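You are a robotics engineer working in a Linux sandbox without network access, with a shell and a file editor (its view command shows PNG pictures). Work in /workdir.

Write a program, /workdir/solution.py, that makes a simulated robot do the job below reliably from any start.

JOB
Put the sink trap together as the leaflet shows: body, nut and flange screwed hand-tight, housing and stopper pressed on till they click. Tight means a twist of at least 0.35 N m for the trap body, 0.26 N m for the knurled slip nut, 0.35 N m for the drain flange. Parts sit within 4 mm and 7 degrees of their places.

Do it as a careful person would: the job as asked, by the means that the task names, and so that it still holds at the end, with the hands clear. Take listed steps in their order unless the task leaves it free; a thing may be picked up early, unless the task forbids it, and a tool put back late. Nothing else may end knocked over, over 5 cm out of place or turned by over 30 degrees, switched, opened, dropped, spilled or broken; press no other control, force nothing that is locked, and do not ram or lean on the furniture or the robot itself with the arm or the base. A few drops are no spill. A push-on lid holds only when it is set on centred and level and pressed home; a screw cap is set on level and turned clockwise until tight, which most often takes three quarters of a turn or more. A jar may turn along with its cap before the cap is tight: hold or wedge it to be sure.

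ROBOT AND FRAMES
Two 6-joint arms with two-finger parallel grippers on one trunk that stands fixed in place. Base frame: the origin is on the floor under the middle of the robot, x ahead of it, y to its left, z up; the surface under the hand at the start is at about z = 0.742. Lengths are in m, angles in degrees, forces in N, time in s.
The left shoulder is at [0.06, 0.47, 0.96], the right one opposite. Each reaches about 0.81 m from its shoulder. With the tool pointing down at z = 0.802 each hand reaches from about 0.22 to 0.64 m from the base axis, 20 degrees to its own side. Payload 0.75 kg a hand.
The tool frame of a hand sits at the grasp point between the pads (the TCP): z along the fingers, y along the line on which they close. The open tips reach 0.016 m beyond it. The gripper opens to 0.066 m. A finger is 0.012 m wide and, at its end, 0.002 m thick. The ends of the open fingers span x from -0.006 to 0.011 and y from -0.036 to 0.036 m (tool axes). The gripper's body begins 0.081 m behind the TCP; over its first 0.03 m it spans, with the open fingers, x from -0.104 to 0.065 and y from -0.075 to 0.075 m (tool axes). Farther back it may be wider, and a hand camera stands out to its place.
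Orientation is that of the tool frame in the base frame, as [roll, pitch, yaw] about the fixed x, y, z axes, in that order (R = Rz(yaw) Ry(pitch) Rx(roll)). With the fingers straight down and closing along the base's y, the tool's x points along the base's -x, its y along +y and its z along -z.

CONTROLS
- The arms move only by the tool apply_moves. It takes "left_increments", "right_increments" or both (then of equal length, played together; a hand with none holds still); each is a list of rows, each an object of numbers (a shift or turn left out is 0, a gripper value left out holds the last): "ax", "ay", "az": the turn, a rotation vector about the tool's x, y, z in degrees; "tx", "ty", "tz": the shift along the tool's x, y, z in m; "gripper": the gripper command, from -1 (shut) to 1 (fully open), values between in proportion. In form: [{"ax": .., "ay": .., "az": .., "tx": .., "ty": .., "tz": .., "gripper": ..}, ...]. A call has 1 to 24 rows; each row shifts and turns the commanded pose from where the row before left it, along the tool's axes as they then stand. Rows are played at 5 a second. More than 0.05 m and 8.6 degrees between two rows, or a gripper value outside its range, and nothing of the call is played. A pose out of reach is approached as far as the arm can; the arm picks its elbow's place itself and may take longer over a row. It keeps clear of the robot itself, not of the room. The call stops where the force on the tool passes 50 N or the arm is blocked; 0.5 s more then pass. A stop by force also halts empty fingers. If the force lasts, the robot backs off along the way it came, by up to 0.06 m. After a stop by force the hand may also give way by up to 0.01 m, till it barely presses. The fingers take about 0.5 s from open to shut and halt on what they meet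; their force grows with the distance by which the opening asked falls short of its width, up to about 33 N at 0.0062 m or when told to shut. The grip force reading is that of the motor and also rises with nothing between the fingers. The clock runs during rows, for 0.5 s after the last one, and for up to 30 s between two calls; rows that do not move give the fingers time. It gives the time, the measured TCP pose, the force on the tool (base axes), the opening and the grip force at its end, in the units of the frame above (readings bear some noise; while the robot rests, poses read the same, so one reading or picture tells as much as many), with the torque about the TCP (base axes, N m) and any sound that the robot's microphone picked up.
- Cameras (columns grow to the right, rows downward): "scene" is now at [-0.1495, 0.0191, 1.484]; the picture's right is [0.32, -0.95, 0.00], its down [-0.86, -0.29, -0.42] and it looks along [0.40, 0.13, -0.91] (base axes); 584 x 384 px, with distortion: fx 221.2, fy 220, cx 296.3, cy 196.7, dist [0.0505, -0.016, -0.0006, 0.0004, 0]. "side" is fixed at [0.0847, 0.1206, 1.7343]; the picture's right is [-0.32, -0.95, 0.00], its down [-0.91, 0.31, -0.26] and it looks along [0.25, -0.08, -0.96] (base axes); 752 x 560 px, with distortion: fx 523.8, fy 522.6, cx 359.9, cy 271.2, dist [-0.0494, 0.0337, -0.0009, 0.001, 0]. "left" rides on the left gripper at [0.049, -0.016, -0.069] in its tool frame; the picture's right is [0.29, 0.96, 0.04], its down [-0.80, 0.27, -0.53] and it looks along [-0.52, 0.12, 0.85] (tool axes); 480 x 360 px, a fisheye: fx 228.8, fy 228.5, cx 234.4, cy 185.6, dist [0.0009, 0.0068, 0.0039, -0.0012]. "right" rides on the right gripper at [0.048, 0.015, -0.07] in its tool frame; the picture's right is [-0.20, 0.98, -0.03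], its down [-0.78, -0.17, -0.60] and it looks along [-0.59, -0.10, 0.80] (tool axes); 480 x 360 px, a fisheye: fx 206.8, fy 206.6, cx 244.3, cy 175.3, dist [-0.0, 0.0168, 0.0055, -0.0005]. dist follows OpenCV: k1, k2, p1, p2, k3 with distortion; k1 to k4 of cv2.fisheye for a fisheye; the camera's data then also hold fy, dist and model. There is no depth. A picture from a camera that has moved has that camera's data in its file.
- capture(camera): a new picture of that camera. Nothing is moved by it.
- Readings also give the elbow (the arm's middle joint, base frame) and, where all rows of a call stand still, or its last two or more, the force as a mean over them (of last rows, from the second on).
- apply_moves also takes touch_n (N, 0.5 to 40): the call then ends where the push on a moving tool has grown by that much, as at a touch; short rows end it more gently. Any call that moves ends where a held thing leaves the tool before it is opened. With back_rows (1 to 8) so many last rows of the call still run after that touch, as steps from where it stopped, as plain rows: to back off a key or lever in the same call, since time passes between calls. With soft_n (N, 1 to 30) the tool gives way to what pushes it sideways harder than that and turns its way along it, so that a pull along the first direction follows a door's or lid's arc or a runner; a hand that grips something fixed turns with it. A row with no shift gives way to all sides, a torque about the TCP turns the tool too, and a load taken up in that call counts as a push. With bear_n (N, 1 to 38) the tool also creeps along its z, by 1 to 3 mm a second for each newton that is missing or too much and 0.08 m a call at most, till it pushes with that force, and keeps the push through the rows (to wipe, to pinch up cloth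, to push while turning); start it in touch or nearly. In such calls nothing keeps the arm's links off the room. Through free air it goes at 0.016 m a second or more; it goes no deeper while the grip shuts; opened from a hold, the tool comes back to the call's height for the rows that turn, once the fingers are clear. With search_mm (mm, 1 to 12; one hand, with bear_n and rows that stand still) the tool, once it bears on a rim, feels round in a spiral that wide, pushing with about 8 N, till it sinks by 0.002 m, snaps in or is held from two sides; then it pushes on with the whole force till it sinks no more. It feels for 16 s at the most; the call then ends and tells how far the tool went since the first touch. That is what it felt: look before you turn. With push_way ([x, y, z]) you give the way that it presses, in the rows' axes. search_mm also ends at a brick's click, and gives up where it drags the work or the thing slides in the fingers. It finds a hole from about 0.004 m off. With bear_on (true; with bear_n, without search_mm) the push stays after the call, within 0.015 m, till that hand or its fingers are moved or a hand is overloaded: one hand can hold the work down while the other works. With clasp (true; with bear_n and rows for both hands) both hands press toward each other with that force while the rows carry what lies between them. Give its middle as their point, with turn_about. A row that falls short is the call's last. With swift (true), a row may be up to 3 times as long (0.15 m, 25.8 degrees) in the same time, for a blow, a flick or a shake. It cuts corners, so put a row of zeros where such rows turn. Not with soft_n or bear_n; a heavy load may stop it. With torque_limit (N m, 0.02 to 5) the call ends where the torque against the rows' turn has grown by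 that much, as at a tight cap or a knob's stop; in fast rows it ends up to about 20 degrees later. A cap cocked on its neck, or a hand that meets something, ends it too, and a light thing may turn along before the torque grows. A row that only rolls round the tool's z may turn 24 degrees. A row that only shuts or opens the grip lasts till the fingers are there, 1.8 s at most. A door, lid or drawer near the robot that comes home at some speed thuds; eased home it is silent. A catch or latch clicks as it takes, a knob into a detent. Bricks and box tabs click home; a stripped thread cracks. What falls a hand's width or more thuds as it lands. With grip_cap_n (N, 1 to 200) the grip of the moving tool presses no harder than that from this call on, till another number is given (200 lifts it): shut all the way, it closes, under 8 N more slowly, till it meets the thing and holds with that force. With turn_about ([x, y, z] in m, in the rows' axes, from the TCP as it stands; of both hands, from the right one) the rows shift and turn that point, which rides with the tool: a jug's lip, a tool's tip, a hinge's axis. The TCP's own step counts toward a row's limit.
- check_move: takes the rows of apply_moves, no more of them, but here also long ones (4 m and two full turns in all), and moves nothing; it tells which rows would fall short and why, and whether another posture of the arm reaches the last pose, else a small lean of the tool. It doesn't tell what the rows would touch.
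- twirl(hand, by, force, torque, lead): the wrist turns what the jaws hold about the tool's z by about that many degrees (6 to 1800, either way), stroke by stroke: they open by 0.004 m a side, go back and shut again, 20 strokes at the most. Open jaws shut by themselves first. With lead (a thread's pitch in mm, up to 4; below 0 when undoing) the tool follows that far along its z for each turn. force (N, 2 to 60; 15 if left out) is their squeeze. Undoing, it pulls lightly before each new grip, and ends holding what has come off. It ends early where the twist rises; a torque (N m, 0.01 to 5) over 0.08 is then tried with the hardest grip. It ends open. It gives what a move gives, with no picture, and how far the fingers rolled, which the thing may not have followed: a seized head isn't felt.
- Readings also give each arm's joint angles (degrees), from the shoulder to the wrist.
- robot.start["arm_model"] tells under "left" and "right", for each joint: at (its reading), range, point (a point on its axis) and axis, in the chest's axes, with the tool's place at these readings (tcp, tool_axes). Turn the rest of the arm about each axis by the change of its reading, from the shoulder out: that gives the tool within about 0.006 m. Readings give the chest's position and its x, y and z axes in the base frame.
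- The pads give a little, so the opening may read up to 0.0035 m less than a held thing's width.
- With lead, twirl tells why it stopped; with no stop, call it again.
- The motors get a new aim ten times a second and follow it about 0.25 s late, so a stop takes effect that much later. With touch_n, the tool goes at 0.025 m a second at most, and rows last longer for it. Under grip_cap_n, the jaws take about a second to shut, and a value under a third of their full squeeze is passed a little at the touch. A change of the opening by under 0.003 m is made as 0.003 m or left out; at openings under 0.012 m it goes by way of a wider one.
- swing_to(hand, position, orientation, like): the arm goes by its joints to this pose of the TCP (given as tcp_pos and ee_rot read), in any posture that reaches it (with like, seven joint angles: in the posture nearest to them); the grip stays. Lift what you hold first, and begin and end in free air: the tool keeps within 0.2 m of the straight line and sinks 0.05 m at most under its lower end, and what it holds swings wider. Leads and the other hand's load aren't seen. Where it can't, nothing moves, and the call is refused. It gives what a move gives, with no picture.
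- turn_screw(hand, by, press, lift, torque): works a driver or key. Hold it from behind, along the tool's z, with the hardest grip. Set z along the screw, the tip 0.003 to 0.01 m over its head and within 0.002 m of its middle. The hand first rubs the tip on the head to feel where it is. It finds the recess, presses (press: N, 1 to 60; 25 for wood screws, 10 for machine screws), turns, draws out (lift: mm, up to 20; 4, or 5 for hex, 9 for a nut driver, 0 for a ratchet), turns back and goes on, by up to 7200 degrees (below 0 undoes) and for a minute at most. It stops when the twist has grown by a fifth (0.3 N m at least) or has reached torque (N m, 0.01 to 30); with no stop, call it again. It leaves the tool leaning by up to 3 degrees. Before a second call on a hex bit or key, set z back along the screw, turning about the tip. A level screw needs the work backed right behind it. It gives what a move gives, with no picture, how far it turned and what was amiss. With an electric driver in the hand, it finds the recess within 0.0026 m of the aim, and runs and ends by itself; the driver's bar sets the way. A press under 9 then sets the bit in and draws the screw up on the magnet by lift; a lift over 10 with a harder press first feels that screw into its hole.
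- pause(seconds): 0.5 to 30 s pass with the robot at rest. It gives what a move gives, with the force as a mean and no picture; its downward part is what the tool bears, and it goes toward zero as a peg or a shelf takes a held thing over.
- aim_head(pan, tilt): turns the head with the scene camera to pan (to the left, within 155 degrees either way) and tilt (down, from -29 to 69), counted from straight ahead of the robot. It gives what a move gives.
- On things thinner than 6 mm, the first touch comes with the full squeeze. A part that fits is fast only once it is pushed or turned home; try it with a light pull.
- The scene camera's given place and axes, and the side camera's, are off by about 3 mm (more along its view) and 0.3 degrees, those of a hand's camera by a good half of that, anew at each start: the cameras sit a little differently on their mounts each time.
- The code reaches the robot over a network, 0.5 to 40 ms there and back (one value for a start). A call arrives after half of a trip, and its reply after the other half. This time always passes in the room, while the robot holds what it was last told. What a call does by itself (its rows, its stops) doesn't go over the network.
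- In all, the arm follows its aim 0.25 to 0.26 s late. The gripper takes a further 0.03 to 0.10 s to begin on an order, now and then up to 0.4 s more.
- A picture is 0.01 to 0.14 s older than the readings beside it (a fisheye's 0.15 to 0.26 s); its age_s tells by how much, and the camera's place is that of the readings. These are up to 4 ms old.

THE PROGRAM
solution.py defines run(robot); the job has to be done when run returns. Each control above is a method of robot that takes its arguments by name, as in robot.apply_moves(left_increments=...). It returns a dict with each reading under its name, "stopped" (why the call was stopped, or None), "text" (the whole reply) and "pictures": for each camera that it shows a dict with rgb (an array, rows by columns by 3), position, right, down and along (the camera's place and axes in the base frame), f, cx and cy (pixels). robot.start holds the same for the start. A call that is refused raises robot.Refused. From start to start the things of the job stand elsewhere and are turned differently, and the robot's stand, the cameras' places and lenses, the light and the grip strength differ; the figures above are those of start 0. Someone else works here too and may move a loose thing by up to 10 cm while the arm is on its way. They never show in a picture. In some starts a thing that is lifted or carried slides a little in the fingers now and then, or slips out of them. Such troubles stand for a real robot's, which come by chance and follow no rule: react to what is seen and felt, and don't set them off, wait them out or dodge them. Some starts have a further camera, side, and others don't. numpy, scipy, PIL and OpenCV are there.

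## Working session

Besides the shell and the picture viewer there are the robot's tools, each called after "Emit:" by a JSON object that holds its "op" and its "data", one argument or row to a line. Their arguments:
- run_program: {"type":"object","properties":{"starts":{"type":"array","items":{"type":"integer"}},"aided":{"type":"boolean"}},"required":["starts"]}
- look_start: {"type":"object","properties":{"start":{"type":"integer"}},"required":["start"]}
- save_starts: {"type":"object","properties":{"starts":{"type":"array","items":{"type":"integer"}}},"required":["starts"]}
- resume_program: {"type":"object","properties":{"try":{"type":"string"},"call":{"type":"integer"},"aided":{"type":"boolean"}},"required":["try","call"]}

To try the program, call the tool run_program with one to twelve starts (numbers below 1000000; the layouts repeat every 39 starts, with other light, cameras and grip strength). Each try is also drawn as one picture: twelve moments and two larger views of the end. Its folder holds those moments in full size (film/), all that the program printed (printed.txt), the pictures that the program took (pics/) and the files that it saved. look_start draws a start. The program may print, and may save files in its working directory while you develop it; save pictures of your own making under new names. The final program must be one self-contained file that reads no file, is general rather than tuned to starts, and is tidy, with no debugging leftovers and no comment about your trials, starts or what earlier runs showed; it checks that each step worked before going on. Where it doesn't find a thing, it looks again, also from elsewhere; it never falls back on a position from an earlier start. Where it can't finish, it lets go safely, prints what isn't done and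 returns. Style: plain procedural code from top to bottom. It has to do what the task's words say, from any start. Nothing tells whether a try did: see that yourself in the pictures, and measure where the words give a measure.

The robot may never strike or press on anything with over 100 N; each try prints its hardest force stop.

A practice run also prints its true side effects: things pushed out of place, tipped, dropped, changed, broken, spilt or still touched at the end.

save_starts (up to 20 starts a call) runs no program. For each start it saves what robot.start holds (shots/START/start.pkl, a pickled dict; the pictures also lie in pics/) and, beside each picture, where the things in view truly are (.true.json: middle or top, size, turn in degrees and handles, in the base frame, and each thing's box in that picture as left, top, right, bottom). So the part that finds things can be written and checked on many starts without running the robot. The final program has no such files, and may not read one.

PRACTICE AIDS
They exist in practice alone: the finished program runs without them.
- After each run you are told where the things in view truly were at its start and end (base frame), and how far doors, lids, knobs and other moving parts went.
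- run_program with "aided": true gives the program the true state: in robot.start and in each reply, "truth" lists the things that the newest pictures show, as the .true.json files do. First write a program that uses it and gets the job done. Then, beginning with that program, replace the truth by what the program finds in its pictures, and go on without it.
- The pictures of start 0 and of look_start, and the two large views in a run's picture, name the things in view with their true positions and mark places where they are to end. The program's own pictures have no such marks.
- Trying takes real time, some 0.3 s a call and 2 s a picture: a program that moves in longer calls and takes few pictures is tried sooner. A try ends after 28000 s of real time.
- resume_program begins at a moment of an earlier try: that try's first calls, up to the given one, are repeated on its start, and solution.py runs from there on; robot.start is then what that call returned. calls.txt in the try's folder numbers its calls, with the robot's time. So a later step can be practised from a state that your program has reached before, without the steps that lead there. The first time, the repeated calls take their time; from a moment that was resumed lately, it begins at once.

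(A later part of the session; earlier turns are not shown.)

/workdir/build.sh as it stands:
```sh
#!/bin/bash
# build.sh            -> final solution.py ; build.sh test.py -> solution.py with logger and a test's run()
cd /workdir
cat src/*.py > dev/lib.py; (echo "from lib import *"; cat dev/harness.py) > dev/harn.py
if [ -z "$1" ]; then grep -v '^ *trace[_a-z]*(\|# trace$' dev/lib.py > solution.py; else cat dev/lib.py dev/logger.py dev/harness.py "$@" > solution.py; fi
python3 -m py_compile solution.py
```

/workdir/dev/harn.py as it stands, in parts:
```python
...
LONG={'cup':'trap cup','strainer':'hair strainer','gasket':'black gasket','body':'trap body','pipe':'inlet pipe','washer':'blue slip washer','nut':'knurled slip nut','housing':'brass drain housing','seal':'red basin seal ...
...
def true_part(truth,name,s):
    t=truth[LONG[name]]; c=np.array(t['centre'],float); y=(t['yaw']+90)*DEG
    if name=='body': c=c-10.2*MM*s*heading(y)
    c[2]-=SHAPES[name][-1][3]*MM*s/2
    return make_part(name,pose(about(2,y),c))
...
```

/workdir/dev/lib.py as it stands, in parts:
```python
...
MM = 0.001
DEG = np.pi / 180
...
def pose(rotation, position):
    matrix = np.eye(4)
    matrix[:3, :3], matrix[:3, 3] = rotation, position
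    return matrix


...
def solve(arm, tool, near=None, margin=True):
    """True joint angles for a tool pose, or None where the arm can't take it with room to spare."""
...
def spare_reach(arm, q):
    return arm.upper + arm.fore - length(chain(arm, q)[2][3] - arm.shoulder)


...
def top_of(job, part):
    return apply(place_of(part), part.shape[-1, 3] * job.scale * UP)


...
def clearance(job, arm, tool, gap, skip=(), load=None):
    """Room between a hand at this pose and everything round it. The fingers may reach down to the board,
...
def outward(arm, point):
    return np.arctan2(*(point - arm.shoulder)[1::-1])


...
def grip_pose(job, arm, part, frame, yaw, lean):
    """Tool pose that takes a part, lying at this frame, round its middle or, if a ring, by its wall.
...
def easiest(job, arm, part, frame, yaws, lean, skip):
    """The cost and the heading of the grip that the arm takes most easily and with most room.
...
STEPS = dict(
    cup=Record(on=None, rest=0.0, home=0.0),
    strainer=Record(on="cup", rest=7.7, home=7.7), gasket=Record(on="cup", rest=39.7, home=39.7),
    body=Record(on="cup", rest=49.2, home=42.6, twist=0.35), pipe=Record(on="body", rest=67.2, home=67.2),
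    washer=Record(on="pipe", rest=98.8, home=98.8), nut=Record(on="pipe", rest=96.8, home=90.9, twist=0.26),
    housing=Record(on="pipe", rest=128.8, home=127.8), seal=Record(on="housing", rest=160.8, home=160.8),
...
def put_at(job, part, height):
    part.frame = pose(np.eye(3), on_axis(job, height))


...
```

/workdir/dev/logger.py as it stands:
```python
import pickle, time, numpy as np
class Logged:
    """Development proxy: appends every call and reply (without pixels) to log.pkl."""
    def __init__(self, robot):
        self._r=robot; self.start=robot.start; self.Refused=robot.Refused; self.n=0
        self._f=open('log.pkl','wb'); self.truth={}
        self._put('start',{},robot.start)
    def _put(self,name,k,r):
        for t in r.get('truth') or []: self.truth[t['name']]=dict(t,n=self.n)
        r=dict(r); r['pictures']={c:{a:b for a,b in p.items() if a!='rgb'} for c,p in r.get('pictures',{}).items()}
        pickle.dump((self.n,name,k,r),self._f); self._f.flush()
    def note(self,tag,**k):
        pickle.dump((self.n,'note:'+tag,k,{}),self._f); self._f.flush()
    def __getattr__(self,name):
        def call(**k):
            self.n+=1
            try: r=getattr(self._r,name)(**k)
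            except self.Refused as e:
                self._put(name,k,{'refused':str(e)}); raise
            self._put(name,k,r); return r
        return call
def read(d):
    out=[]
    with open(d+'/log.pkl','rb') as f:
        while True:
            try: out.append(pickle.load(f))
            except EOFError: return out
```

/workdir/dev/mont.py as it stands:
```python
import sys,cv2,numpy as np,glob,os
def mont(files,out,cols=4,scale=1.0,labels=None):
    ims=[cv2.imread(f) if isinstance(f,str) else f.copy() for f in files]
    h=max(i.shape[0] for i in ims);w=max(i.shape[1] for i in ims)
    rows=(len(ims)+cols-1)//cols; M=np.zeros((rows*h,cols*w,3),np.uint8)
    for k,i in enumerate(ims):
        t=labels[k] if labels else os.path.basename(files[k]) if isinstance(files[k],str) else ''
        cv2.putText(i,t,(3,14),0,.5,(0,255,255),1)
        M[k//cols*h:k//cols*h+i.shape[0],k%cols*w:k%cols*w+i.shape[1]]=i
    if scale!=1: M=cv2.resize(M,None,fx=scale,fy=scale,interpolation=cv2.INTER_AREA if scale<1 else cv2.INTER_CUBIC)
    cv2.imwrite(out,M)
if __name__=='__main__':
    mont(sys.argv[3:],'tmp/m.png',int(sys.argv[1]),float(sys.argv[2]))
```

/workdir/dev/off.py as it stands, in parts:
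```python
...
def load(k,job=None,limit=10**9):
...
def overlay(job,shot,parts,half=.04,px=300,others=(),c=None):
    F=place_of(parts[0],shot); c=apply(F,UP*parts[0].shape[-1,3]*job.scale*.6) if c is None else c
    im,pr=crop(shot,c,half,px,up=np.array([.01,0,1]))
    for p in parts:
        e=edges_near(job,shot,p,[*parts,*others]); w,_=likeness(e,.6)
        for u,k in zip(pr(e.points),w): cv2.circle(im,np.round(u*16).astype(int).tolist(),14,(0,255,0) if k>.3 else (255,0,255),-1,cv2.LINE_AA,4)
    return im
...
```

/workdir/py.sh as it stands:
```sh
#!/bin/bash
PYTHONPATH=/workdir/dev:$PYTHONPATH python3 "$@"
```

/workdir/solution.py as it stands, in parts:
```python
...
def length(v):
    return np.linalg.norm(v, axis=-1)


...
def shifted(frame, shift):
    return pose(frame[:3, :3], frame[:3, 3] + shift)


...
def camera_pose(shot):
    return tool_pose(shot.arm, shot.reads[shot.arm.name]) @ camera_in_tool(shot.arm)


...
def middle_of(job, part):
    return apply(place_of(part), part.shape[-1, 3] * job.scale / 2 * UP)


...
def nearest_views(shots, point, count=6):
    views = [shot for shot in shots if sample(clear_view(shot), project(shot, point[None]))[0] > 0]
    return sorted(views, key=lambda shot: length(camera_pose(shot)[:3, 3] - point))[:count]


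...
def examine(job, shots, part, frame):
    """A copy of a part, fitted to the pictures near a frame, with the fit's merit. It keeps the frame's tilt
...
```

Emit:
{"op": "run_program", "data": {
  "starts": [29,30,31,32,33,34,35,36,37,38]
}}

```text
start 29: the program ran to its end; ended at 1314 s after 945 calls; force stops 0; side effects: none; picture: runs/069_start29/film.png
truly, at the start (base frame, m): trap cup middle [0.573, 0.0, 0.773], turned -164.0 degrees; hair strainer middle [0.54, 0.23, 0.775], turned -117.0 degrees; black gasket middle [0.482, 0.33, 0.758], turned 86.0 degrees; inlet pipe middle [0.477, 0.028, 0.784], turned -120.0 degrees; blue slip washer middle [0.476, 0.24, 0.76], turned 85.0 degrees; red basin seal middle [0.468, 0.153, 0.76], turned -102.0 degrees; trap body middle [0.622, -0.283, 0.775], turned -5.0 degrees; knurled slip nut middle [0.672, -0.107, 0.757], turned 32.0 degrees; brass drain housing middle [0.44, -0.258, 0.767], turned 59.0 degrees; drain flange middle [0.39, -0.074, 0.759], turned -7.0 degrees; pop-up stopper middle [0.52, -0.109, 0.762], turned -160.0 degrees; plumbing board middle [0.53, 0.032, 0.75], turned -94.0 degrees
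truly, at the end (base frame, m): trap cup middle [0.43, 0.083, 0.773], turned 149.0 degrees; hair strainer middle [0.43, 0.082, 0.783], turned -147.0 degrees; black gasket middle [0.431, 0.082, 0.788], turned 34.0 degrees; inlet pipe middle [0.43, 0.083, 0.848], turned -120.0 degrees; blue slip washer middle [0.43, 0.083, 0.846], turned 90.0 degrees; red basin seal middle [0.468, 0.153, 0.76], turned -102.0 degrees; trap body middle [0.43, 0.073, 0.816], turned -179.0 degrees; knurled slip nut middle [0.672, -0.107, 0.757], turned 32.0 degrees; brass drain housing middle [0.44, -0.258, 0.767], turned 59.0 degrees; drain flange middle [0.39, -0.074, 0.759], turned -7.0 degrees; pop-up stopper middle [0.521, -0.109, 0.762], turned -160.0 degrees; coral towel middle [0.68, -0.514, 0.764], its own corners [[0.647, -0.399, 0.749], [0.601, -0.504, 0.749], [0.573, -0.621, 0.75], [0.677, -0.42, 0.785]], 29% lying open
gasket: the left arm was stopped: stopped in row 3 (left hand): the held thing left the tool; the commanded pose is now the measured one
nut: no hand can take the nut to its place
nut: no hand can take the nut to its place
nut: no hand can take the nut to its place
nut: no hand can take the nut to its place
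nut: no hand can take the nut to its place
nut: no hand can take the nut to its place
Not done: nut, housing, seal, flange, stopper.

start 30: the program ran to its end; ended at 2145 s after 1819 calls; force stops 0; side effects: none; picture: runs/069_start30/film.png
truly, at the start (base frame, m): trap cup middle [0.286, 0.058, 0.762], turned 63.0 degrees; hair strainer middle [0.346, 0.117, 0.764], turned -33.0 degrees; black gasket middle [0.318, 0.354, 0.745], turned -83.0 degrees; inlet pipe middle [0.434, 0.327, 0.774], turned -169.0 degrees; blue slip washer middle [0.317, 0.266, 0.746], turned 97.0 degrees; red basin seal middle [0.317, 0.198, 0.747], turned -172.0 degrees; trap body middle [0.534, -0.177, 0.764], turned 175.0 degrees; knurled slip nut middle [0.531, 0.2, 0.745], turned 76.0 degrees; brass drain housing middle [0.531, 0.114, 0.756], turned 167.0 degrees; drain flange middle [0.369, -0.056, 0.746], turned 145.0 degrees; pop-up stopper middle [0.329, -0.188, 0.75], turned -75.0 degrees; plumbing board middle [0.394, 0.063, 0.737], turned -89.0 degrees
truly, at the end (base frame, m): trap cup middle [0.362, 0.033, 0.762], turned 62.0 degrees; hair strainer middle [0.362, 0.034, 0.772], turned -46.0 degrees; black gasket middle [0.363, 0.033, 0.778], turned -109.0 degrees; inlet pipe middle [0.362, 0.032, 0.842], turned 146.0 degrees; blue slip washer middle [0.362, 0.033, 0.839], turned -63.0 degrees; red basin seal middle [0.361, 0.032, 0.902], turned -105.0 degrees; trap body middle [0.371, 0.038, 0.808], turned -59.0 degrees; knurled slip nut middle [0.362, 0.033, 0.837], turned -180.0 degrees; brass drain housing middle [0.362, 0.032, 0.885], turned 135.0 degrees; drain flange middle [0.362, 0.032, 0.902], turned -129.0 degrees;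 pop-up stopper middle [0.362, 0.032, 0.911], turned 100.0 degrees; coral towel middle [0.596, -0.466, 0.752], its own corners [[0.552, -0.355, 0.736], [0.516, -0.463, 0.737], [0.499, -0.583, 0.738], [0.584, -0.373, 0.773]], 29% lying open
stopper: the right arm was stopped: stopped in row 6 (right hand): the held thing left the tool; the commanded pose is now the measured one
The trap is put together.

start 31: the program ran to its end; ended at 2242 s after 1762 calls; force stops 0; side effects: none; picture: runs/069_start31/film.png
truly, at the start (base frame, m): trap cup middle [0.367, -0.051, 0.772], turned 103.0 degrees; hair strainer middle [0.477, 0.237, 0.774], turned -135.0 degrees; black gasket middle [0.35, 0.253, 0.754], turned -92.0 degrees; inlet pipe middle [0.332, 0.03, 0.784], turned 149.0 degrees; blue slip washer middle [0.342, 0.164, 0.756], turned -113.0 degrees; red basin seal middle [0.341, 0.086, 0.756], turned 86.0 degrees; trap body middle [0.479, -0.132, 0.774], turned -6.0 degrees; knurled slip nut middle [0.514, -0.28, 0.755], turned 118.0 degrees; brass drain housing middle [0.334, -0.16, 0.765], turned 39.0 degrees; drain flange middle [0.319, -0.234, 0.756], turned 141.0 degrees; pop-up stopper middle [0.319, -0.339, 0.759], turned -121.0 degrees; plumbing board middle [0.399, -0.038, 0.746], turned -94.0 degrees; sink trap leaflet middle [0.661, 0.03, 0.872], turned -94.0 degrees
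truly, at the end (base frame, m): trap cup middle [0.361, -0.067, 0.772], turned 19.0 degrees; hair strainer middle [0.361, -0.068, 0.782], turned 36.0 degrees; black gasket middle [0.361, -0.067, 0.788], turned 29.0 degrees; inlet pipe middle [0.361, -0.067, 0.853], turned 93.0 degrees; blue slip washer middle [0.361, -0.067, 0.85], turned 69.0 degrees; red basin seal middle [0.36, -0.067, 0.915], turned 139.0 degrees; trap body middle [0.369, -0.059, 0.818], turned -46.0 degrees; knurled slip nut middle [0.361, -0.067, 0.848], turned 162.0 degrees; brass drain housing middle [0.361, -0.067, 0.897], turned -1.0 degrees; drain flange middle [0.361, -0.067, 0.915], turned 172.0 degrees; pop-up stopper middle [0.361, -0.067, 0.923], turned 53.0 degrees; coral towel middle [0.55, -0.585, 0.761], its own corners [[0.517, -0.469, 0.746], [0.471, -0.574, 0.746], [0.443, -0.692, 0.747], [0.548, -0.491, 0.782]], 29% lying open
stopper: the right arm was stopped: stopped in row 9 (right hand): the held thing left the tool; the commanded pose is now the measured one
The trap is put together.

start 32: the program ran to its end; ended at 1689 s after 1404 calls; force stops 0; side effects: none; picture: runs/069_start32/film.png
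truly, at the start (base frame, m): trap cup middle [0.351, 0.085, 0.77], turned 48.0 degrees; hair strainer middle [0.385, 0.249, 0.772], turned -45.0 degrees; black gasket middle [0.319, 0.368, 0.754], turned -108.0 degrees; inlet pipe middle [0.491, 0.217, 0.782], turned 127.0 degrees; blue slip washer middle [0.321, 0.291, 0.755], turned 105.0 degrees; red basin seal middle [0.329, 0.208, 0.756], turned -87.0 degrees; trap body middle [0.499, -0.004, 0.772], turned -155.0 degrees; knurled slip nut middle [0.306, -0.117, 0.753], turned 135.0 degrees; brass drain housing middle [0.55, -0.073, 0.764], turned -77.0 degrees; drain flange middle [0.519, 0.113, 0.755], turned 99.0 degrees; pop-up stopper middle [0.473, -0.173, 0.758], turned -43.0 degrees; plumbing board middle [0.401, 0.095, 0.745], turned -87.0 degrees
truly, at the end (base frame, m): trap cup middle [0.359, 0.068, 0.77], turned -129.0 degrees; hair strainer middle [0.358, 0.068, 0.78], turned 118.0 degrees; black gasket middle [0.359, 0.068, 0.786], turned 77.0 degrees; inlet pipe middle [0.36, 0.068, 0.849], turned 14.0 degrees; blue slip washer middle [0.359, 0.068, 0.846], turned 11.0 degrees; red basin seal middle [0.359, 0.069, 0.909], turned -94.0 degrees; trap body middle [0.367, 0.062, 0.815], turned -131.0 degrees; knurled slip nut middle [0.359, 0.068, 0.845], turned -110.0 degrees; brass drain housing middle [0.36, 0.068, 0.892], turned -55.0 degrees; drain flange middle [0.36, 0.068, 0.909], turned -94.0 degrees; pop-up stopper middle [0.36, 0.068, 0.917], turned -108.0 degrees; coral towel middle [0.621, -0.428, 0.76], its own corners [[0.574, -0.317, 0.744], [0.542, -0.427, 0.745], [0.529, -0.547, 0.746], [0.607, -0.334, 0.781]], 29% lying open
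The trap is put together.

start 33: the program ran to its end; ended at 1860 s after 1500 calls; force stops 0; side effects: none; picture: runs/069_start33/film.png
truly, at the start (base frame, m): trap cup middle [0.467, 0.058, 0.768], turned -155.0 degrees; hair strainer middle [0.444, 0.177, 0.77], turned 110.0 degrees; black gasket middle [0.342, 0.371, 0.752], turned -81.0 degrees; inlet pipe middle [0.311, 0.163, 0.778], turned 171.0 degrees; blue slip washer middle [0.354, 0.281, 0.754], turned 98.0 degrees; red basin seal middle [0.368, 0.196, 0.754], turned -77.0 degrees; trap body middle [0.554, 0.089, 0.77], turned -130.0 degrees; knurled slip nut middle [0.352, -0.015, 0.752], turned 56.0 degrees; brass drain housing middle [0.411, -0.114, 0.762], turned 121.0 degrees; drain flange middle [0.614, -0.032, 0.752], turned 93.0 degrees; pop-up stopper middle [0.545, -0.247, 0.756], turned -67.0 degrees; plumbing board middle [0.448, 0.086, 0.745], turned -82.0 degrees
truly, at the end (base frame, m): trap cup middle [0.376, 0.081, 0.768], turned 21.0 degrees; hair strainer middle [0.375, 0.08, 0.777], turned -6.0 degrees; black gasket middle [0.375, 0.082, 0.782], turned -165.0 degrees; inlet pipe middle [0.376, 0.082, 0.84], turned 123.0 degrees; blue slip washer middle [0.376, 0.081, 0.838], turned 42.0 degrees; red basin seal middle [0.376, 0.082, 0.896], turned -68.0 degrees; trap body middle [0.376, 0.072, 0.809], turned -177.0 degrees; knurled slip nut middle [0.376, 0.081, 0.836], turned -14.0 degrees; brass drain housing middle [0.376, 0.082, 0.88], turned 29.0 degrees; drain flange middle [0.376, 0.082, 0.896], turned -155.0 degrees; pop-up stopper middle [0.376, 0.082, 0.903], turned -108.0 degrees; coral towel middle [0.701, -0.411, 0.757], its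 own corners [[0.654, -0.313, 0.745], [0.615, -0.421, 0.741], [0.606, -0.54, 0.746], [0.691, -0.313, 0.773]], 30% lying open
flange: the flange doesn't show where it was
The trap is put together.

start 34: the program ran to its end; ended at 2106 s after 1617 calls; force stops 0; side effects: none; picture: runs/069_start34/film.png
truly, at the start (base frame, m): trap cup middle [0.475, 0.021, 0.765], turned -55.0 degrees; hair strainer middle [0.523, 0.17, 0.767], turned -78.0 degrees; black gasket middle [0.438, 0.356, 0.747], turned 58.0 degrees; inlet pipe middle [0.421, 0.095, 0.777], turned 29.0 degrees; blue slip washer middle [0.418, 0.262, 0.749], turned 94.0 degrees; red basin seal middle [0.397, 0.189, 0.749], turned 91.0 degrees; trap body middle [0.579, 0.033, 0.767], turned -16.0 degrees; knurled slip nut middle [0.332, 0.005, 0.747], turned 98.0 degrees; brass drain housing middle [0.301, -0.225, 0.758], turned -80.0 degrees; drain flange middle [0.372, -0.12, 0.749], turned -65.0 degrees; pop-up stopper middle [0.478, -0.093, 0.752], turned -142.0 degrees; plumbing board middle [0.458, 0.052, 0.739], turned -99.0 degrees
truly, at the end (base frame, m): trap cup middle [0.376, -0.037, 0.765], turned -103.0 degrees; hair strainer middle [0.375, -0.037, 0.775], turned 164.0 degrees; black gasket middle [0.375, -0.037, 0.781], turned 37.0 degrees; inlet pipe middle [0.375, -0.036, 0.846], turned 114.0 degrees; blue slip washer middle [0.375, -0.037, 0.844], turned -97.0 degrees; red basin seal middle [0.376, -0.035, 0.909], turned -135.0 degrees; trap body middle [0.379, -0.027, 0.811], turned -19.0 degrees; knurled slip nut middle [0.376, -0.037, 0.842], turned -65.0 degrees; brass drain housing middle [0.375, -0.036, 0.891], turned 70.0 degrees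; drain flange middle [0.375, -0.036, 0.909], turned 10.0 degrees; pop-up stopper middle [0.375, -0.036, 0.917], turned 170.0 degrees; coral towel middle [0.591, -0.523, 0.753], its own corners [[0.563, -0.407, 0.738], [0.513, -0.51, 0.738], [0.48, -0.626, 0.739], [0.592, -0.429, 0.774]], 29% lying open
gasket: the left arm was stopped: stopped in row 1 (left hand): the held thing left the tool; the commanded pose is now the measured one
seal: the left arm was stopped: stopped in row 6 (left hand): the held thing left the tool; the commanded pose is now the measured one
The trap is put together.

start 35: the program ran to its end; ended at 1715 s after 1471 calls; force stops 0; side effects: none; picture: runs/069_start35/film.png
truly, at the start (base frame, m): trap cup middle [0.503, 0.154, 0.774], turned -27.0 degrees; hair strainer middle [0.354, 0.041, 0.776], turned -6.0 degrees; black gasket middle [0.381, 0.327, 0.756], turned -85.0 degrees; inlet pipe middle [0.576, 0.202, 0.786], turned 159.0 degrees; blue slip washer middle [0.387, 0.237, 0.758], turned 116.0 degrees; red basin seal middle [0.381, 0.147, 0.758], turned 152.0 degrees; trap body middle [0.484, -0.125, 0.776], turned -162.0 degrees; knurled slip nut middle [0.345, -0.099, 0.756], turned 69.0 degrees; brass drain housing middle [0.56, -0.154, 0.767], turned -62.0 degrees; drain flange middle [0.544, -0.017, 0.758], turned 142.0 degrees; pop-up stopper middle [0.36, -0.241, 0.761], turned -52.0 degrees; plumbing board middle [0.455, 0.04, 0.748], turned -89.0 degrees
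truly, at the end (base frame, m): trap cup middle [0.429, 0.083, 0.774], turned -123.0 degrees; hair strainer middle [0.43, 0.082, 0.785], turned -53.0 degrees; black gasket middle [0.429, 0.083, 0.79], turned -148.0 degrees; inlet pipe middle [0.43, 0.083, 0.856], turned 110.0 degrees; blue slip washer middle [0.43, 0.083, 0.854], turned 144.0 degrees; red basin seal middle [0.43, 0.084, 0.919], turned 86.0 degrees; trap body middle [0.44, 0.082, 0.821], turned -95.0 degrees; knurled slip nut middle [0.429, 0.083, 0.852], turned 93.0 degrees; brass drain housing middle [0.43, 0.083, 0.901], turned 23.0 degrees; drain flange middle [0.43, 0.083, 0.919], turned 180.0 degrees; pop-up stopper middle [0.43, 0.083, 0.928], turned 132.0 degrees; coral towel middle [0.652, -0.491, 0.763], its own corners [[0.61, -0.379, 0.747], [0.573, -0.488, 0.748], [0.555, -0.607, 0.749], [0.642, -0.398, 0.784]], 29% lying open
The trap is put together.

start 36: the program ran to its end; ended at 2011 s after 1629 calls; force stops 0; side effects: none; picture: runs/069_start36/film.png
truly, at the start (base frame, m): trap cup middle [0.445, 0.037, 0.767], turned 81.0 degrees; hair strainer middle [0.513, 0.102, 0.769], turned 73.0 degrees; black gasket middle [0.374, 0.265, 0.752], turned 95.0 degrees; inlet pipe middle [0.5, -0.081, 0.778], turned -140.0 degrees; blue slip washer middle [0.369, 0.183, 0.753], turned 90.0 degrees; red basin seal middle [0.365, 0.1, 0.754], turned 94.0 degrees; trap body middle [0.342, -0.127, 0.769], turned 101.0 degrees; knurled slip nut middle [0.571, -0.02, 0.751], turned 173.0 degrees; brass drain housing middle [0.526, -0.311, 0.761], turned -168.0 degrees; drain flange middle [0.313, -0.206, 0.752], turned -163.0 degrees; pop-up stopper middle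 [0.498, -0.209, 0.755], turned 80.0 degrees; plumbing board middle [0.428, -0.015, 0.743], turned -93.0 degrees
truly, at the end (base frame, m): trap cup middle [0.334, -0.028, 0.767], turned -171.0 degrees; hair strainer middle [0.335, -0.027, 0.777], turned -175.0 degrees; black gasket middle [0.333, -0.027, 0.782], turned 64.0 degrees; inlet pipe middle [0.334, -0.028, 0.843], turned 118.0 degrees; blue slip washer middle [0.334, -0.028, 0.84], turned -60.0 degrees; red basin seal middle [0.334, -0.028, 0.9], turned -174.0 degrees; trap body middle [0.343, -0.023, 0.81], turned -61.0 degrees; knurled slip nut middle [0.334, -0.028, 0.838], turned 158.0 degrees; brass drain housing middle [0.334, -0.028, 0.884], turned -105.0 degrees; drain flange middle [0.334, -0.028, 0.9], turned 67.0 degrees; pop-up stopper middle [0.334, -0.028, 0.908], turned 108.0 degrees; coral towel middle [0.581, -0.566, 0.758], its own corners [[0.547, -0.451, 0.742], [0.502, -0.556, 0.743], [0.476, -0.674, 0.744], [0.577, -0.472, 0.779]], 29% lying open
washer: the washer isn't felt in its seat
The trap is put together.

start 37: the program ran to its end; ended at 1953 s after 1566 calls; force stops 0; side effects: none; picture: runs/069_start37/film.png
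truly, at the start (base frame, m): trap cup middle [0.515, 0.138, 0.773], turned 69.0 degrees; hair strainer middle [0.458, 0.037, 0.775], turned 157.0 degrees; black gasket middle [0.459, 0.318, 0.757], turned 68.0 degrees; inlet pipe middle [0.665, 0.288, 0.784], turned -138.0 degrees; blue slip washer middle [0.46, 0.238, 0.758], turned 66.0 degrees; red basin seal middle [0.446, 0.155, 0.759], turned 98.0 degrees; trap body middle [0.505, -0.195, 0.775], turned -38.0 degrees; knurled slip nut middle [0.366, -0.03, 0.756], turned 30.0 degrees; brass drain housing middle [0.638, -0.134, 0.767], turned -62.0 degrees; drain flange middle [0.455, -0.034, 0.758], turned 174.0 degrees; pop-up stopper middle [0.361, -0.234, 0.761], turned 65.0 degrees; plumbing board middle [0.508, 0.04, 0.748], turned -94.0 degrees
truly, at the end (base frame, m): trap cup middle [0.376, -0.13, 0.773], turned 38.0 degrees; hair strainer middle [0.378, -0.13, 0.783], turned 88.0 degrees; black gasket middle [0.376, -0.13, 0.788], turned 170.0 degrees; inlet pipe middle [0.376, -0.13, 0.849], turned 16.0 degrees; blue slip washer middle [0.376, -0.13, 0.847], turned -17.0 degrees; red basin seal middle [0.377, -0.13, 0.908], turned -48.0 degrees; trap body middle [0.372, -0.121, 0.817], turned 26.0 degrees; knurled slip nut middle [0.376, -0.13, 0.845], turned -6.0 degrees; brass drain housing middle [0.376, -0.131, 0.891], turned -47.0 degrees; drain flange middle [0.376, -0.131, 0.908], turned 148.0 degrees; pop-up stopper middle [0.376, -0.131, 0.916], turned -16.0 degrees; coral towel middle [0.659, -0.507, 0.763], its own corners [[0.626, -0.391, 0.748], [0.58, -0.496, 0.748], [0.552, -0.614, 0.749], [0.657, -0.413, 0.784]], 29% lying open
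pipe: the left arm was stopped: stopped in row 9 (left hand): the held thing left the tool; the commanded pose is now the measured one
The trap is put together.

start 38: the program ran to its end; ended at 1898 s after 1550 calls; force stops 0; side effects: none; picture: runs/069_start38/film.png
truly, at the start (base frame, m): trap cup middle [0.511, 0.031, 0.771], turned 100.0 degrees; hair strainer middle [0.56, 0.215, 0.773], turned -141.0 degrees; black gasket middle [0.424, 0.295, 0.755], turned -116.0 degrees; inlet pipe middle [0.571, 0.072, 0.782], turned -115.0 degrees; blue slip washer middle [0.417, 0.207, 0.756], turned 83.0 degrees; red basin seal middle [0.411, 0.13, 0.757], turned 86.0 degrees; trap body middle [0.295, -0.196, 0.772], turned -175.0 degrees; knurled slip nut middle [0.368, 0.028, 0.755], turned 153.0 degrees; brass drain housing middle [0.575, -0.235, 0.765], turned -162.0 degrees; drain flange middle [0.342, 0.171, 0.756], turned -65.0 degrees; pop-up stopper middle [0.417, -0.241, 0.759], turned -163.0 degrees; plumbing board middle [0.47, 0.004, 0.747], turned -95.0 degrees
truly, at the end (base frame, m): trap cup middle [0.397, -0.094, 0.771], turned 11.0 degrees; hair strainer middle [0.396, -0.094, 0.781], turned -161.0 degrees; black gasket middle [0.398, -0.094, 0.786], turned 21.0 degrees; inlet pipe middle [0.398, -0.094, 0.848], turned -160.0 degrees; blue slip washer middle [0.397, -0.094, 0.846], turned 136.0 degrees; red basin seal middle [0.399, -0.094, 0.907], turned 160.0 degrees; trap body middle [0.389, -0.088, 0.815], turned 52.0 degrees; knurled slip nut middle [0.397, -0.094, 0.844], turned 26.0 degrees; brass drain housing middle [0.398, -0.094, 0.89], turned -136.0 degrees; drain flange middle [0.398,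 -0.094, 0.907], turned -1.0 degrees; pop-up stopper middle [0.398, -0.094, 0.915], turned 108.0 degrees; coral towel middle [0.613, -0.545, 0.762], its own corners [[0.582, -0.429, 0.746], [0.534, -0.533, 0.746], [0.504, -0.65, 0.747], [0.612, -0.45, 0.783]], 29% lying open
The trap is put together.
```

```bash
cd /workdir && cat dev/off.py | head -40; cat > tmp/k3.py <<'EOF'
from off import *
job=pickle.load(open(sorted(glob.glob('/workdir/runs/067_start92/state_*.pkl'),key=lambda f:int(f.split('_')[-1][:-4]))[0],'rb'))
print(job.scale,job.board,[ (a.upper,a.fore,a.hand) for a in job.arms])
job.board=0.749; job.scale=0.95
job.scenery=KDTree([[2,2,2]])
P=dict(seal=(.468,.153),nut=(.672,-.107),housing=(.44,-.258),flange=(.39,-.074),stopper=(.52,-.109))
job.parts['cup'].frame=pose(np.eye(3),[.43,.083,job.board])
job.built=['cup','strainer','gasket','body','pipe','washer']
for n in job.built: put_at(job,job.parts[n],STEPS[n].home)
for n,p in P.items(): job.parts[n].frame=pose(np.eye(3),[*p,job.board])
part=job.parts['nut']; arm=job.arms[1]; target=pose(np.eye(3),top_of(job,job.parts['pipe']))
yaws=np.arange(24)*15*DEG
for lean in range(30,85,5):
    y=outward(arm,part.frame[:3,3]); tool=grip_pose(job,arm,part,part.frame,y,lean*DEG); q=solve(arm,tool,margin=False)
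    print(lean,easiest(job,arm,part,part.frame,y+yaws,lean*DEG,['nut'])[0],easiest(job,arm,part,target,outward(arm,target[:3,3])+yaws,lean*DEG,['nut']+job.built)[0],None if q is None else (np.round(q/DEG),round(spare_reach(arm,q)/MM,1)),round(clearance(job,arm,tool,.06,['nut'])/MM,1))
EOF
./py.sh tmp/k3.py
```

```text
"""Offline helpers: load a run's log and pictures as the program had them."""
import sys,glob,pickle,json,time
sys.path.insert(0,'/workdir/dev')
from harn import *
from logger import read
from mont import mont
np.set_printoptions(precision=2,suppress=True,linewidth=220,sign=' ',floatmode='fixed')
def rundir(k):
    if isinstance(k,str) and "_" in k: return "/workdir/runs/%03d_start%s"%(int(k.split("_")[0]),k.split("_")[1])
    return glob.glob(f'/workdir/runs/{int(k):03d}_*')[0]
def load(k,job=None,limit=10**9):
    d=rundir(k); L=read(d); s=L[0][3]
    files=sorted((f for f in glob.glob(d+'/pics/*.png') if '/000_' not in f),key=lambda f:int(f.split('/')[-1].split('_')[0]))
    ncap=sum(x[1]=='capture' for x in L); files=files[len(files)-ncap:]
    if job is None: job=Record(arms=[make_arm(s,h) for h in('left','right')],truth={})
    shots=[];i=0; job.notes=[]; job.heard=''
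    for n,name,kw,r in L:
        if name.startswith('note:'): job.notes.append((n,name[5:],kw,len(shots)))
        for t in r.get('truth') or []: job.truth.setdefault(t['name'],t)
        if 'left_tcp_pos' in r: take_readings(job,r)
        if name=='capture':
            c=kw['camera']; f=files[i]; i+=1; assert f.endswith(c+'.png')
            if c not in('left','right'): continue
            if len(shots)>=limit: break
            r['pictures'][c]['rgb']=cv2.imread(f)[...,::-1]
            job.robot=Record(capture=lambda camera:r)
            sh=snap(job,job.arms[c=='right']); sh.n=n; sh.file=f; sh.truth={t['name']:t for t in r.get('truth') or []}; shots.append(sh)
    return job,shots
def crop(shot,c,half=.04,px=400,up=UP):
    """Pinhole view centred on point c; returns the picture and a projector."""
    C=camera_pose(shot); e=C[:3,3]; z=unit(c-e); x=unit(np.cross(z,up)); y=np.cross(z,x); d=length(c-e)
    g=(np.arange(px)-(px-1)/2)*2*half/px; a,b=np.meshgrid(g,g)
    uv=project(shot,c+a[...,None]*x+b[...,None]*y).astype('f4')
    im=cv2.remap(np.ascontiguousarray(shot.rgb[...,::-1]),uv,None,cv2.INTER_CUBIC)
    def pr(P):
        v=P-e; return np.stack([v@x,v@y],-1)/(v@z)[...,None]*d*px/2/half+(px-1)/2
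    return im,pr
def loadcal(k):
    job,shots=load(k,limit=28); e,reads,r=pickle.load(open(f'/workdir/tmp/cal_{k}.pkl','rb'))
    for a,x in zip(job.arms,e): a.errors=x
0.9555863808007928 0.753849060481984 [(np.float64(0.30581734744778627), np.float64(0.2999888497927881), np.float64(0.19972135589365497)), (np.float64(0.30581710220326136), np.float64(0.3000001499999625), np.float64(0.19973129449337676))]
30 inf 1.598438642335923 None 37.6
35 inf 0.4940215080088427 (array([31.00, 70.00, 33.00, -0.00, 41.00,  0.00]), np.float64(11.3)) 30.3
40 1.634397957442559 0.3750761181876967 (array([31.00, 66.00, 45.00, -0.00, 30.00,  0.00]), np.float64(25.7)) 22.8
45 1.8561035885924935 0.5567560095101668 (array([31.00, 63.00, 52.00, -0.00, 19.00, -0.00]), np.float64(38.6)) 14.1
50 7.791136837211792 1.0996440973023127 (array([31.00, 62.00, 58.00, -0.00, 10.00,  0.00]), np.float64(49.8)) 5.2
55 1334.2771420962285 1.4868740436565482 (array([31.00, 62.00, 62.00, -0.00,  1.00, -0.00]), np.float64(59.3)) -3.9
60 inf 1.7356082400477697 (array([31.00, 62.00, 66.00,  0.00, -7.00, -0.00]), np.float64(66.7)) -12.9
65 inf 2.055286163931547 (array([ 31.00,  63.00,  68.00,   0.00, -15.00,  -0.00]), np.float64(71.9)) -21.9
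70 inf 2.4104529424369483 (array([ 31.00,  64.00,  69.00,   0.00, -23.00,  -0.00]), np.float64(74.8)) -30.7
75 inf 2.7777555541902506 (array([ 31.00,  66.00,  69.00,  -0.00, -30.00,   0.00]), np.float64(75.3)) -39.3
80 inf inf (array([ 31.00,  69.00,  68.00,  -0.00, -37.00,   0.00]), np.float64(73.3)) -47.6
```

View /workdir/runs/069_start29/film.png

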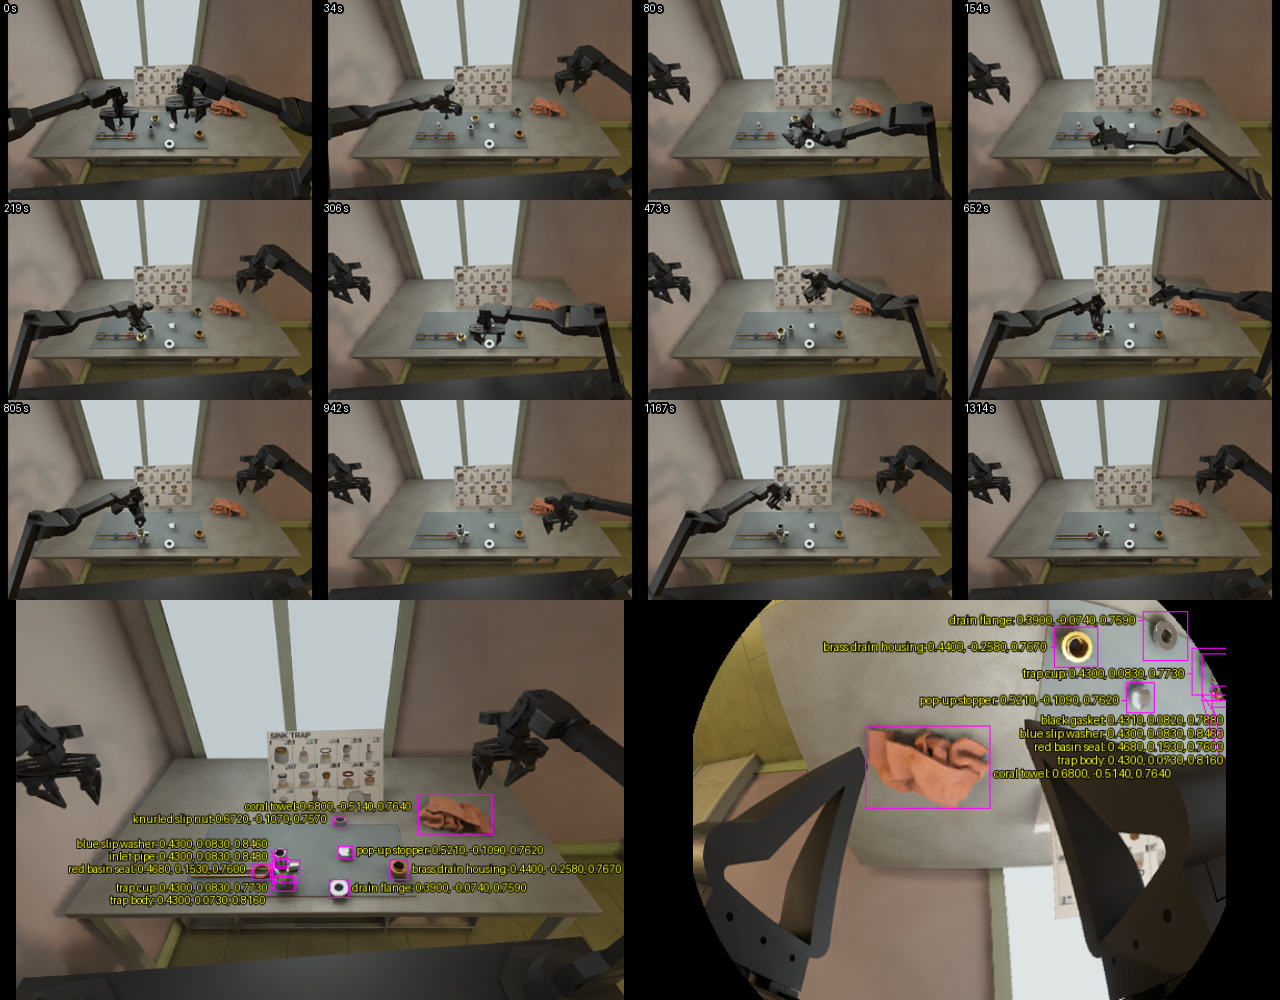

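```bash
cd /workdir && sed -n 76,140p dev/harness.py; cat > tmp/t7.py <<'EOF'


def build_all(job, names):
    return names
EOF
./build.sh tmp/t7.py
```

```text
    print(part.name,'done at %.0f s'%job.reply['t'],end=' ')
    if job.robot.truth: tell(job,*job.built[-2:])
    checkpoint(job)
_run,_find,_refit=run,find_everything,refit
def refit(job,shots,parts,*a,**k):
    b=place_of(parts[0],shots[0]); s=_refit(job,shots,parts,*a,**k)
    if hasattr(getattr(job,'robot',0),'note'): trace_fit(job,shots,parts,b,s)
    return s
def find_everything(job,higher=0):
    _find(job,higher); T=job.robot.truth
    if T:
        d=np.array([middle_of(job,p)-(T[LONG[n]]['centre'] if n!='body' else middle_of(job,true_part(T,n,job.scale))) for n,p in job.parts.items()]); job.off=np.median(d,0)
        print('off',job.off/MM,'worst %.1f'%(length(d-job.off).max()/MM),end=' ')
    print('scale %.3f'%job.scale,end=' '); checkpoint(job)
def run(robot): _run(Logged(robot))
def wrap(a): return (a+np.pi)%(2*np.pi)-np.pi
```

Emit:
{"op": "run_program", "data": {
  "starts": [29],
  "aided": true
}}

```text
start 29: the program ran to its end; ended at 121 s after 95 calls; force stops 0; side effects: none; picture: runs/070_start29/film.png
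truly, at the start (base frame, m): trap cup middle [0.573, 0.0, 0.773], turned -164.0 degrees; hair strainer middle [0.54, 0.23, 0.775], turned -117.0 degrees; black gasket middle [0.482, 0.33, 0.758], turned 86.0 degrees; inlet pipe middle [0.477, 0.028, 0.784], turned -120.0 degrees; blue slip washer middle [0.476, 0.24, 0.76], turned 85.0 degrees; red basin seal middle [0.468, 0.153, 0.76], turned -102.0 degrees; trap body middle [0.622, -0.283, 0.775], turned -5.0 degrees; knurled slip nut middle [0.672, -0.107, 0.757], turned 32.0 degrees; brass drain housing middle [0.44, -0.258, 0.767], turned 59.0 degrees; drain flange middle [0.39, -0.074, 0.759], turned -7.0 degrees; pop-up stopper middle [0.52, -0.109, 0.762], turned -160.0 degrees; plumbing board middle [0.53, 0.032, 0.75], turned -94.0 degrees
truly, at the end (base frame, m): trap cup middle [0.573, 0.0, 0.773], turned -164.0 degrees; hair strainer middle [0.54, 0.23, 0.775], turned -117.0 degrees; black gasket middle [0.482, 0.33, 0.758], turned 86.0 degrees; inlet pipe middle [0.477, 0.028, 0.784], turned -120.0 degrees; blue slip washer middle [0.476, 0.24, 0.76], turned 85.0 degrees; red basin seal middle [0.468, 0.153, 0.76], turned -102.0 degrees; trap body middle [0.622, -0.283, 0.775], turned -5.0 degrees; knurled slip nut middle [0.672, -0.107, 0.757], turned 32.0 degrees; brass drain housing middle [0.44, -0.258, 0.767], turned 59.0 degrees; drain flange middle [0.39, -0.074, 0.759], turned -7.0 degrees; pop-up stopper middle [0.52, -0.109, 0.762], turned -160.0 degrees; coral towel middle [0.68, -0.514, 0.764], its own corners [[0.647, -0.399, 0.749], [0.601, -0.504, 0.749], [0.573, -0.621, 0.75], [0.677, -0.42, 0.785]], 29% lying open
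off [-2.18  1.97  0.03] worst 441.2 scale 0.953 checkpoint 88
Not done: cup, strainer, gasket, body, pipe, washer, nut, housing, seal, flange, stopper.
```

```bash
cd /workdir && cp tmp/final_068.py solution.py; grep "found" runs/070_start29/trace.txt | grep -i nut | cut -c1-170 | head -20; cat > tmp/k4.py <<'EOF'
from off import *
job=pickle.load(open('/workdir/runs/070_start29/state_88.pkl','rb')); job.truth={}
job,shots=load('70_29',job)
for n,p in job.parts.items(): print(n,(middle_of(job,p)/MM).round(),(np.array(job.truth[LONG[n]]['centre'])/MM).round(),round(p.frame[2,2],2))
nut=true_part(job.truth,'nut',job.scale); nut.frame=shifted(nut.frame,job.off)
t=examine(job,shots,nut,nut.frame); print('merit at truth',t.merit,(t.frame-nut.frame)[:3,3]/MM)
print('leaflet distance',KDTree(job.leaflet[:,:2]).query(nut.frame[:2,3])[0])
ims=[];lab=[]
for p in (t,job.parts['nut']):
    for sh in nearest_views(shots,middle_of(job,p)):
        ims.append(overlay(job,sh,[p],.05,280,[])); lab.append('%d %.0f'%(sh.n,length(camera_pose(sh)[:3,3]-p.frame[:3,3])/MM))
mont(ims,'/workdir/tmp/m.png',6,1,lab)
EOF
./py.sh tmp/k4.py
```

```text
  found nut 0.55 [478.66 331.05  -3.83] tilt 0
  found nut 0.52 [ 442.38 -259.87   24.85] tilt 177
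  found nut 0.51 [ 475.30  332.00   12.55] tilt 178
  found nut 0.50 [460.89 155.02  -2.52] tilt 0
  found nut 0.44 [ 464.79  159.03   12.07] tilt 177
  found nut 0.55 [478.66 331.05  -3.83] tilt 0
  found nut 0.52 [ 442.38 -259.87   24.85] tilt 177
  found nut 0.51 [ 475.30  332.00   12.55] tilt 178
  found nut 0.50 [460.89 155.02  -2.52] tilt 0
  found nut 0.44 [ 464.79  159.03   12.07] tilt 177
  found nut 0.40 [ 467.95  291.57   26.67] tilt 94
  found nut 0.37 [ 482.49  283.26   14.59] tilt 91
  found nut 0.33 [ 650.71 -420.48    9.12] tilt 176
  found nut 0.31 [ 483.79  297.78   21.59] tilt 90
  found nut 0.30 [213.90 -99.63  18.90] tilt 90
  found nut 0.29 [ 613.88 -271.58   18.63] tilt 92
  found nut 0.22 [ 220.69 -134.79   14.03] tilt 92
  found nut 0.00 [ 666.75 -103.15    5.52] tilt 176
  found nut 0.00 [206.71 -32.43  18.13] tilt 90
  found nut 0.00 [ 215.71   39.43   18.13] tilt 90
cup [ 572.00    2.00  772.00] [ 573.00    0.00  773.00] 1.0
strainer [ 536.00  232.00  775.00] [ 540.00  230.00  775.00] 1.0
gasket [ 477.00  331.00  758.00] [ 482.00  330.00  758.00] 1.0
body [ 621.00 -289.00  772.00] [ 622.00 -283.00  775.00] 1.0
pipe [ 475.00   29.00  784.00] [ 477.00   28.00  784.00] 1.0
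washer [ 472.00  242.00  760.00] [ 476.00  240.00  760.00] 1.0
nut [ 476.00  291.00  775.00] [ 672.00 -107.00  757.00] -0.08
housing [ 441.00 -257.00  765.00] [ 440.00 -258.00  767.00] 1.0
seal [ 465.00  155.00  760.00] [ 468.00  153.00  760.00] 1.0
flange [389.00 -74.00 757.00] [390.00 -74.00 759.00] 1.0
stopper [ 520.00 -108.00  759.00] [ 520.00 -109.00  762.00] 1.0
merit at truth 0.630924039033247 [-1.51  1.07 -2.25]
leaflet distance 0.0817475754779453
```

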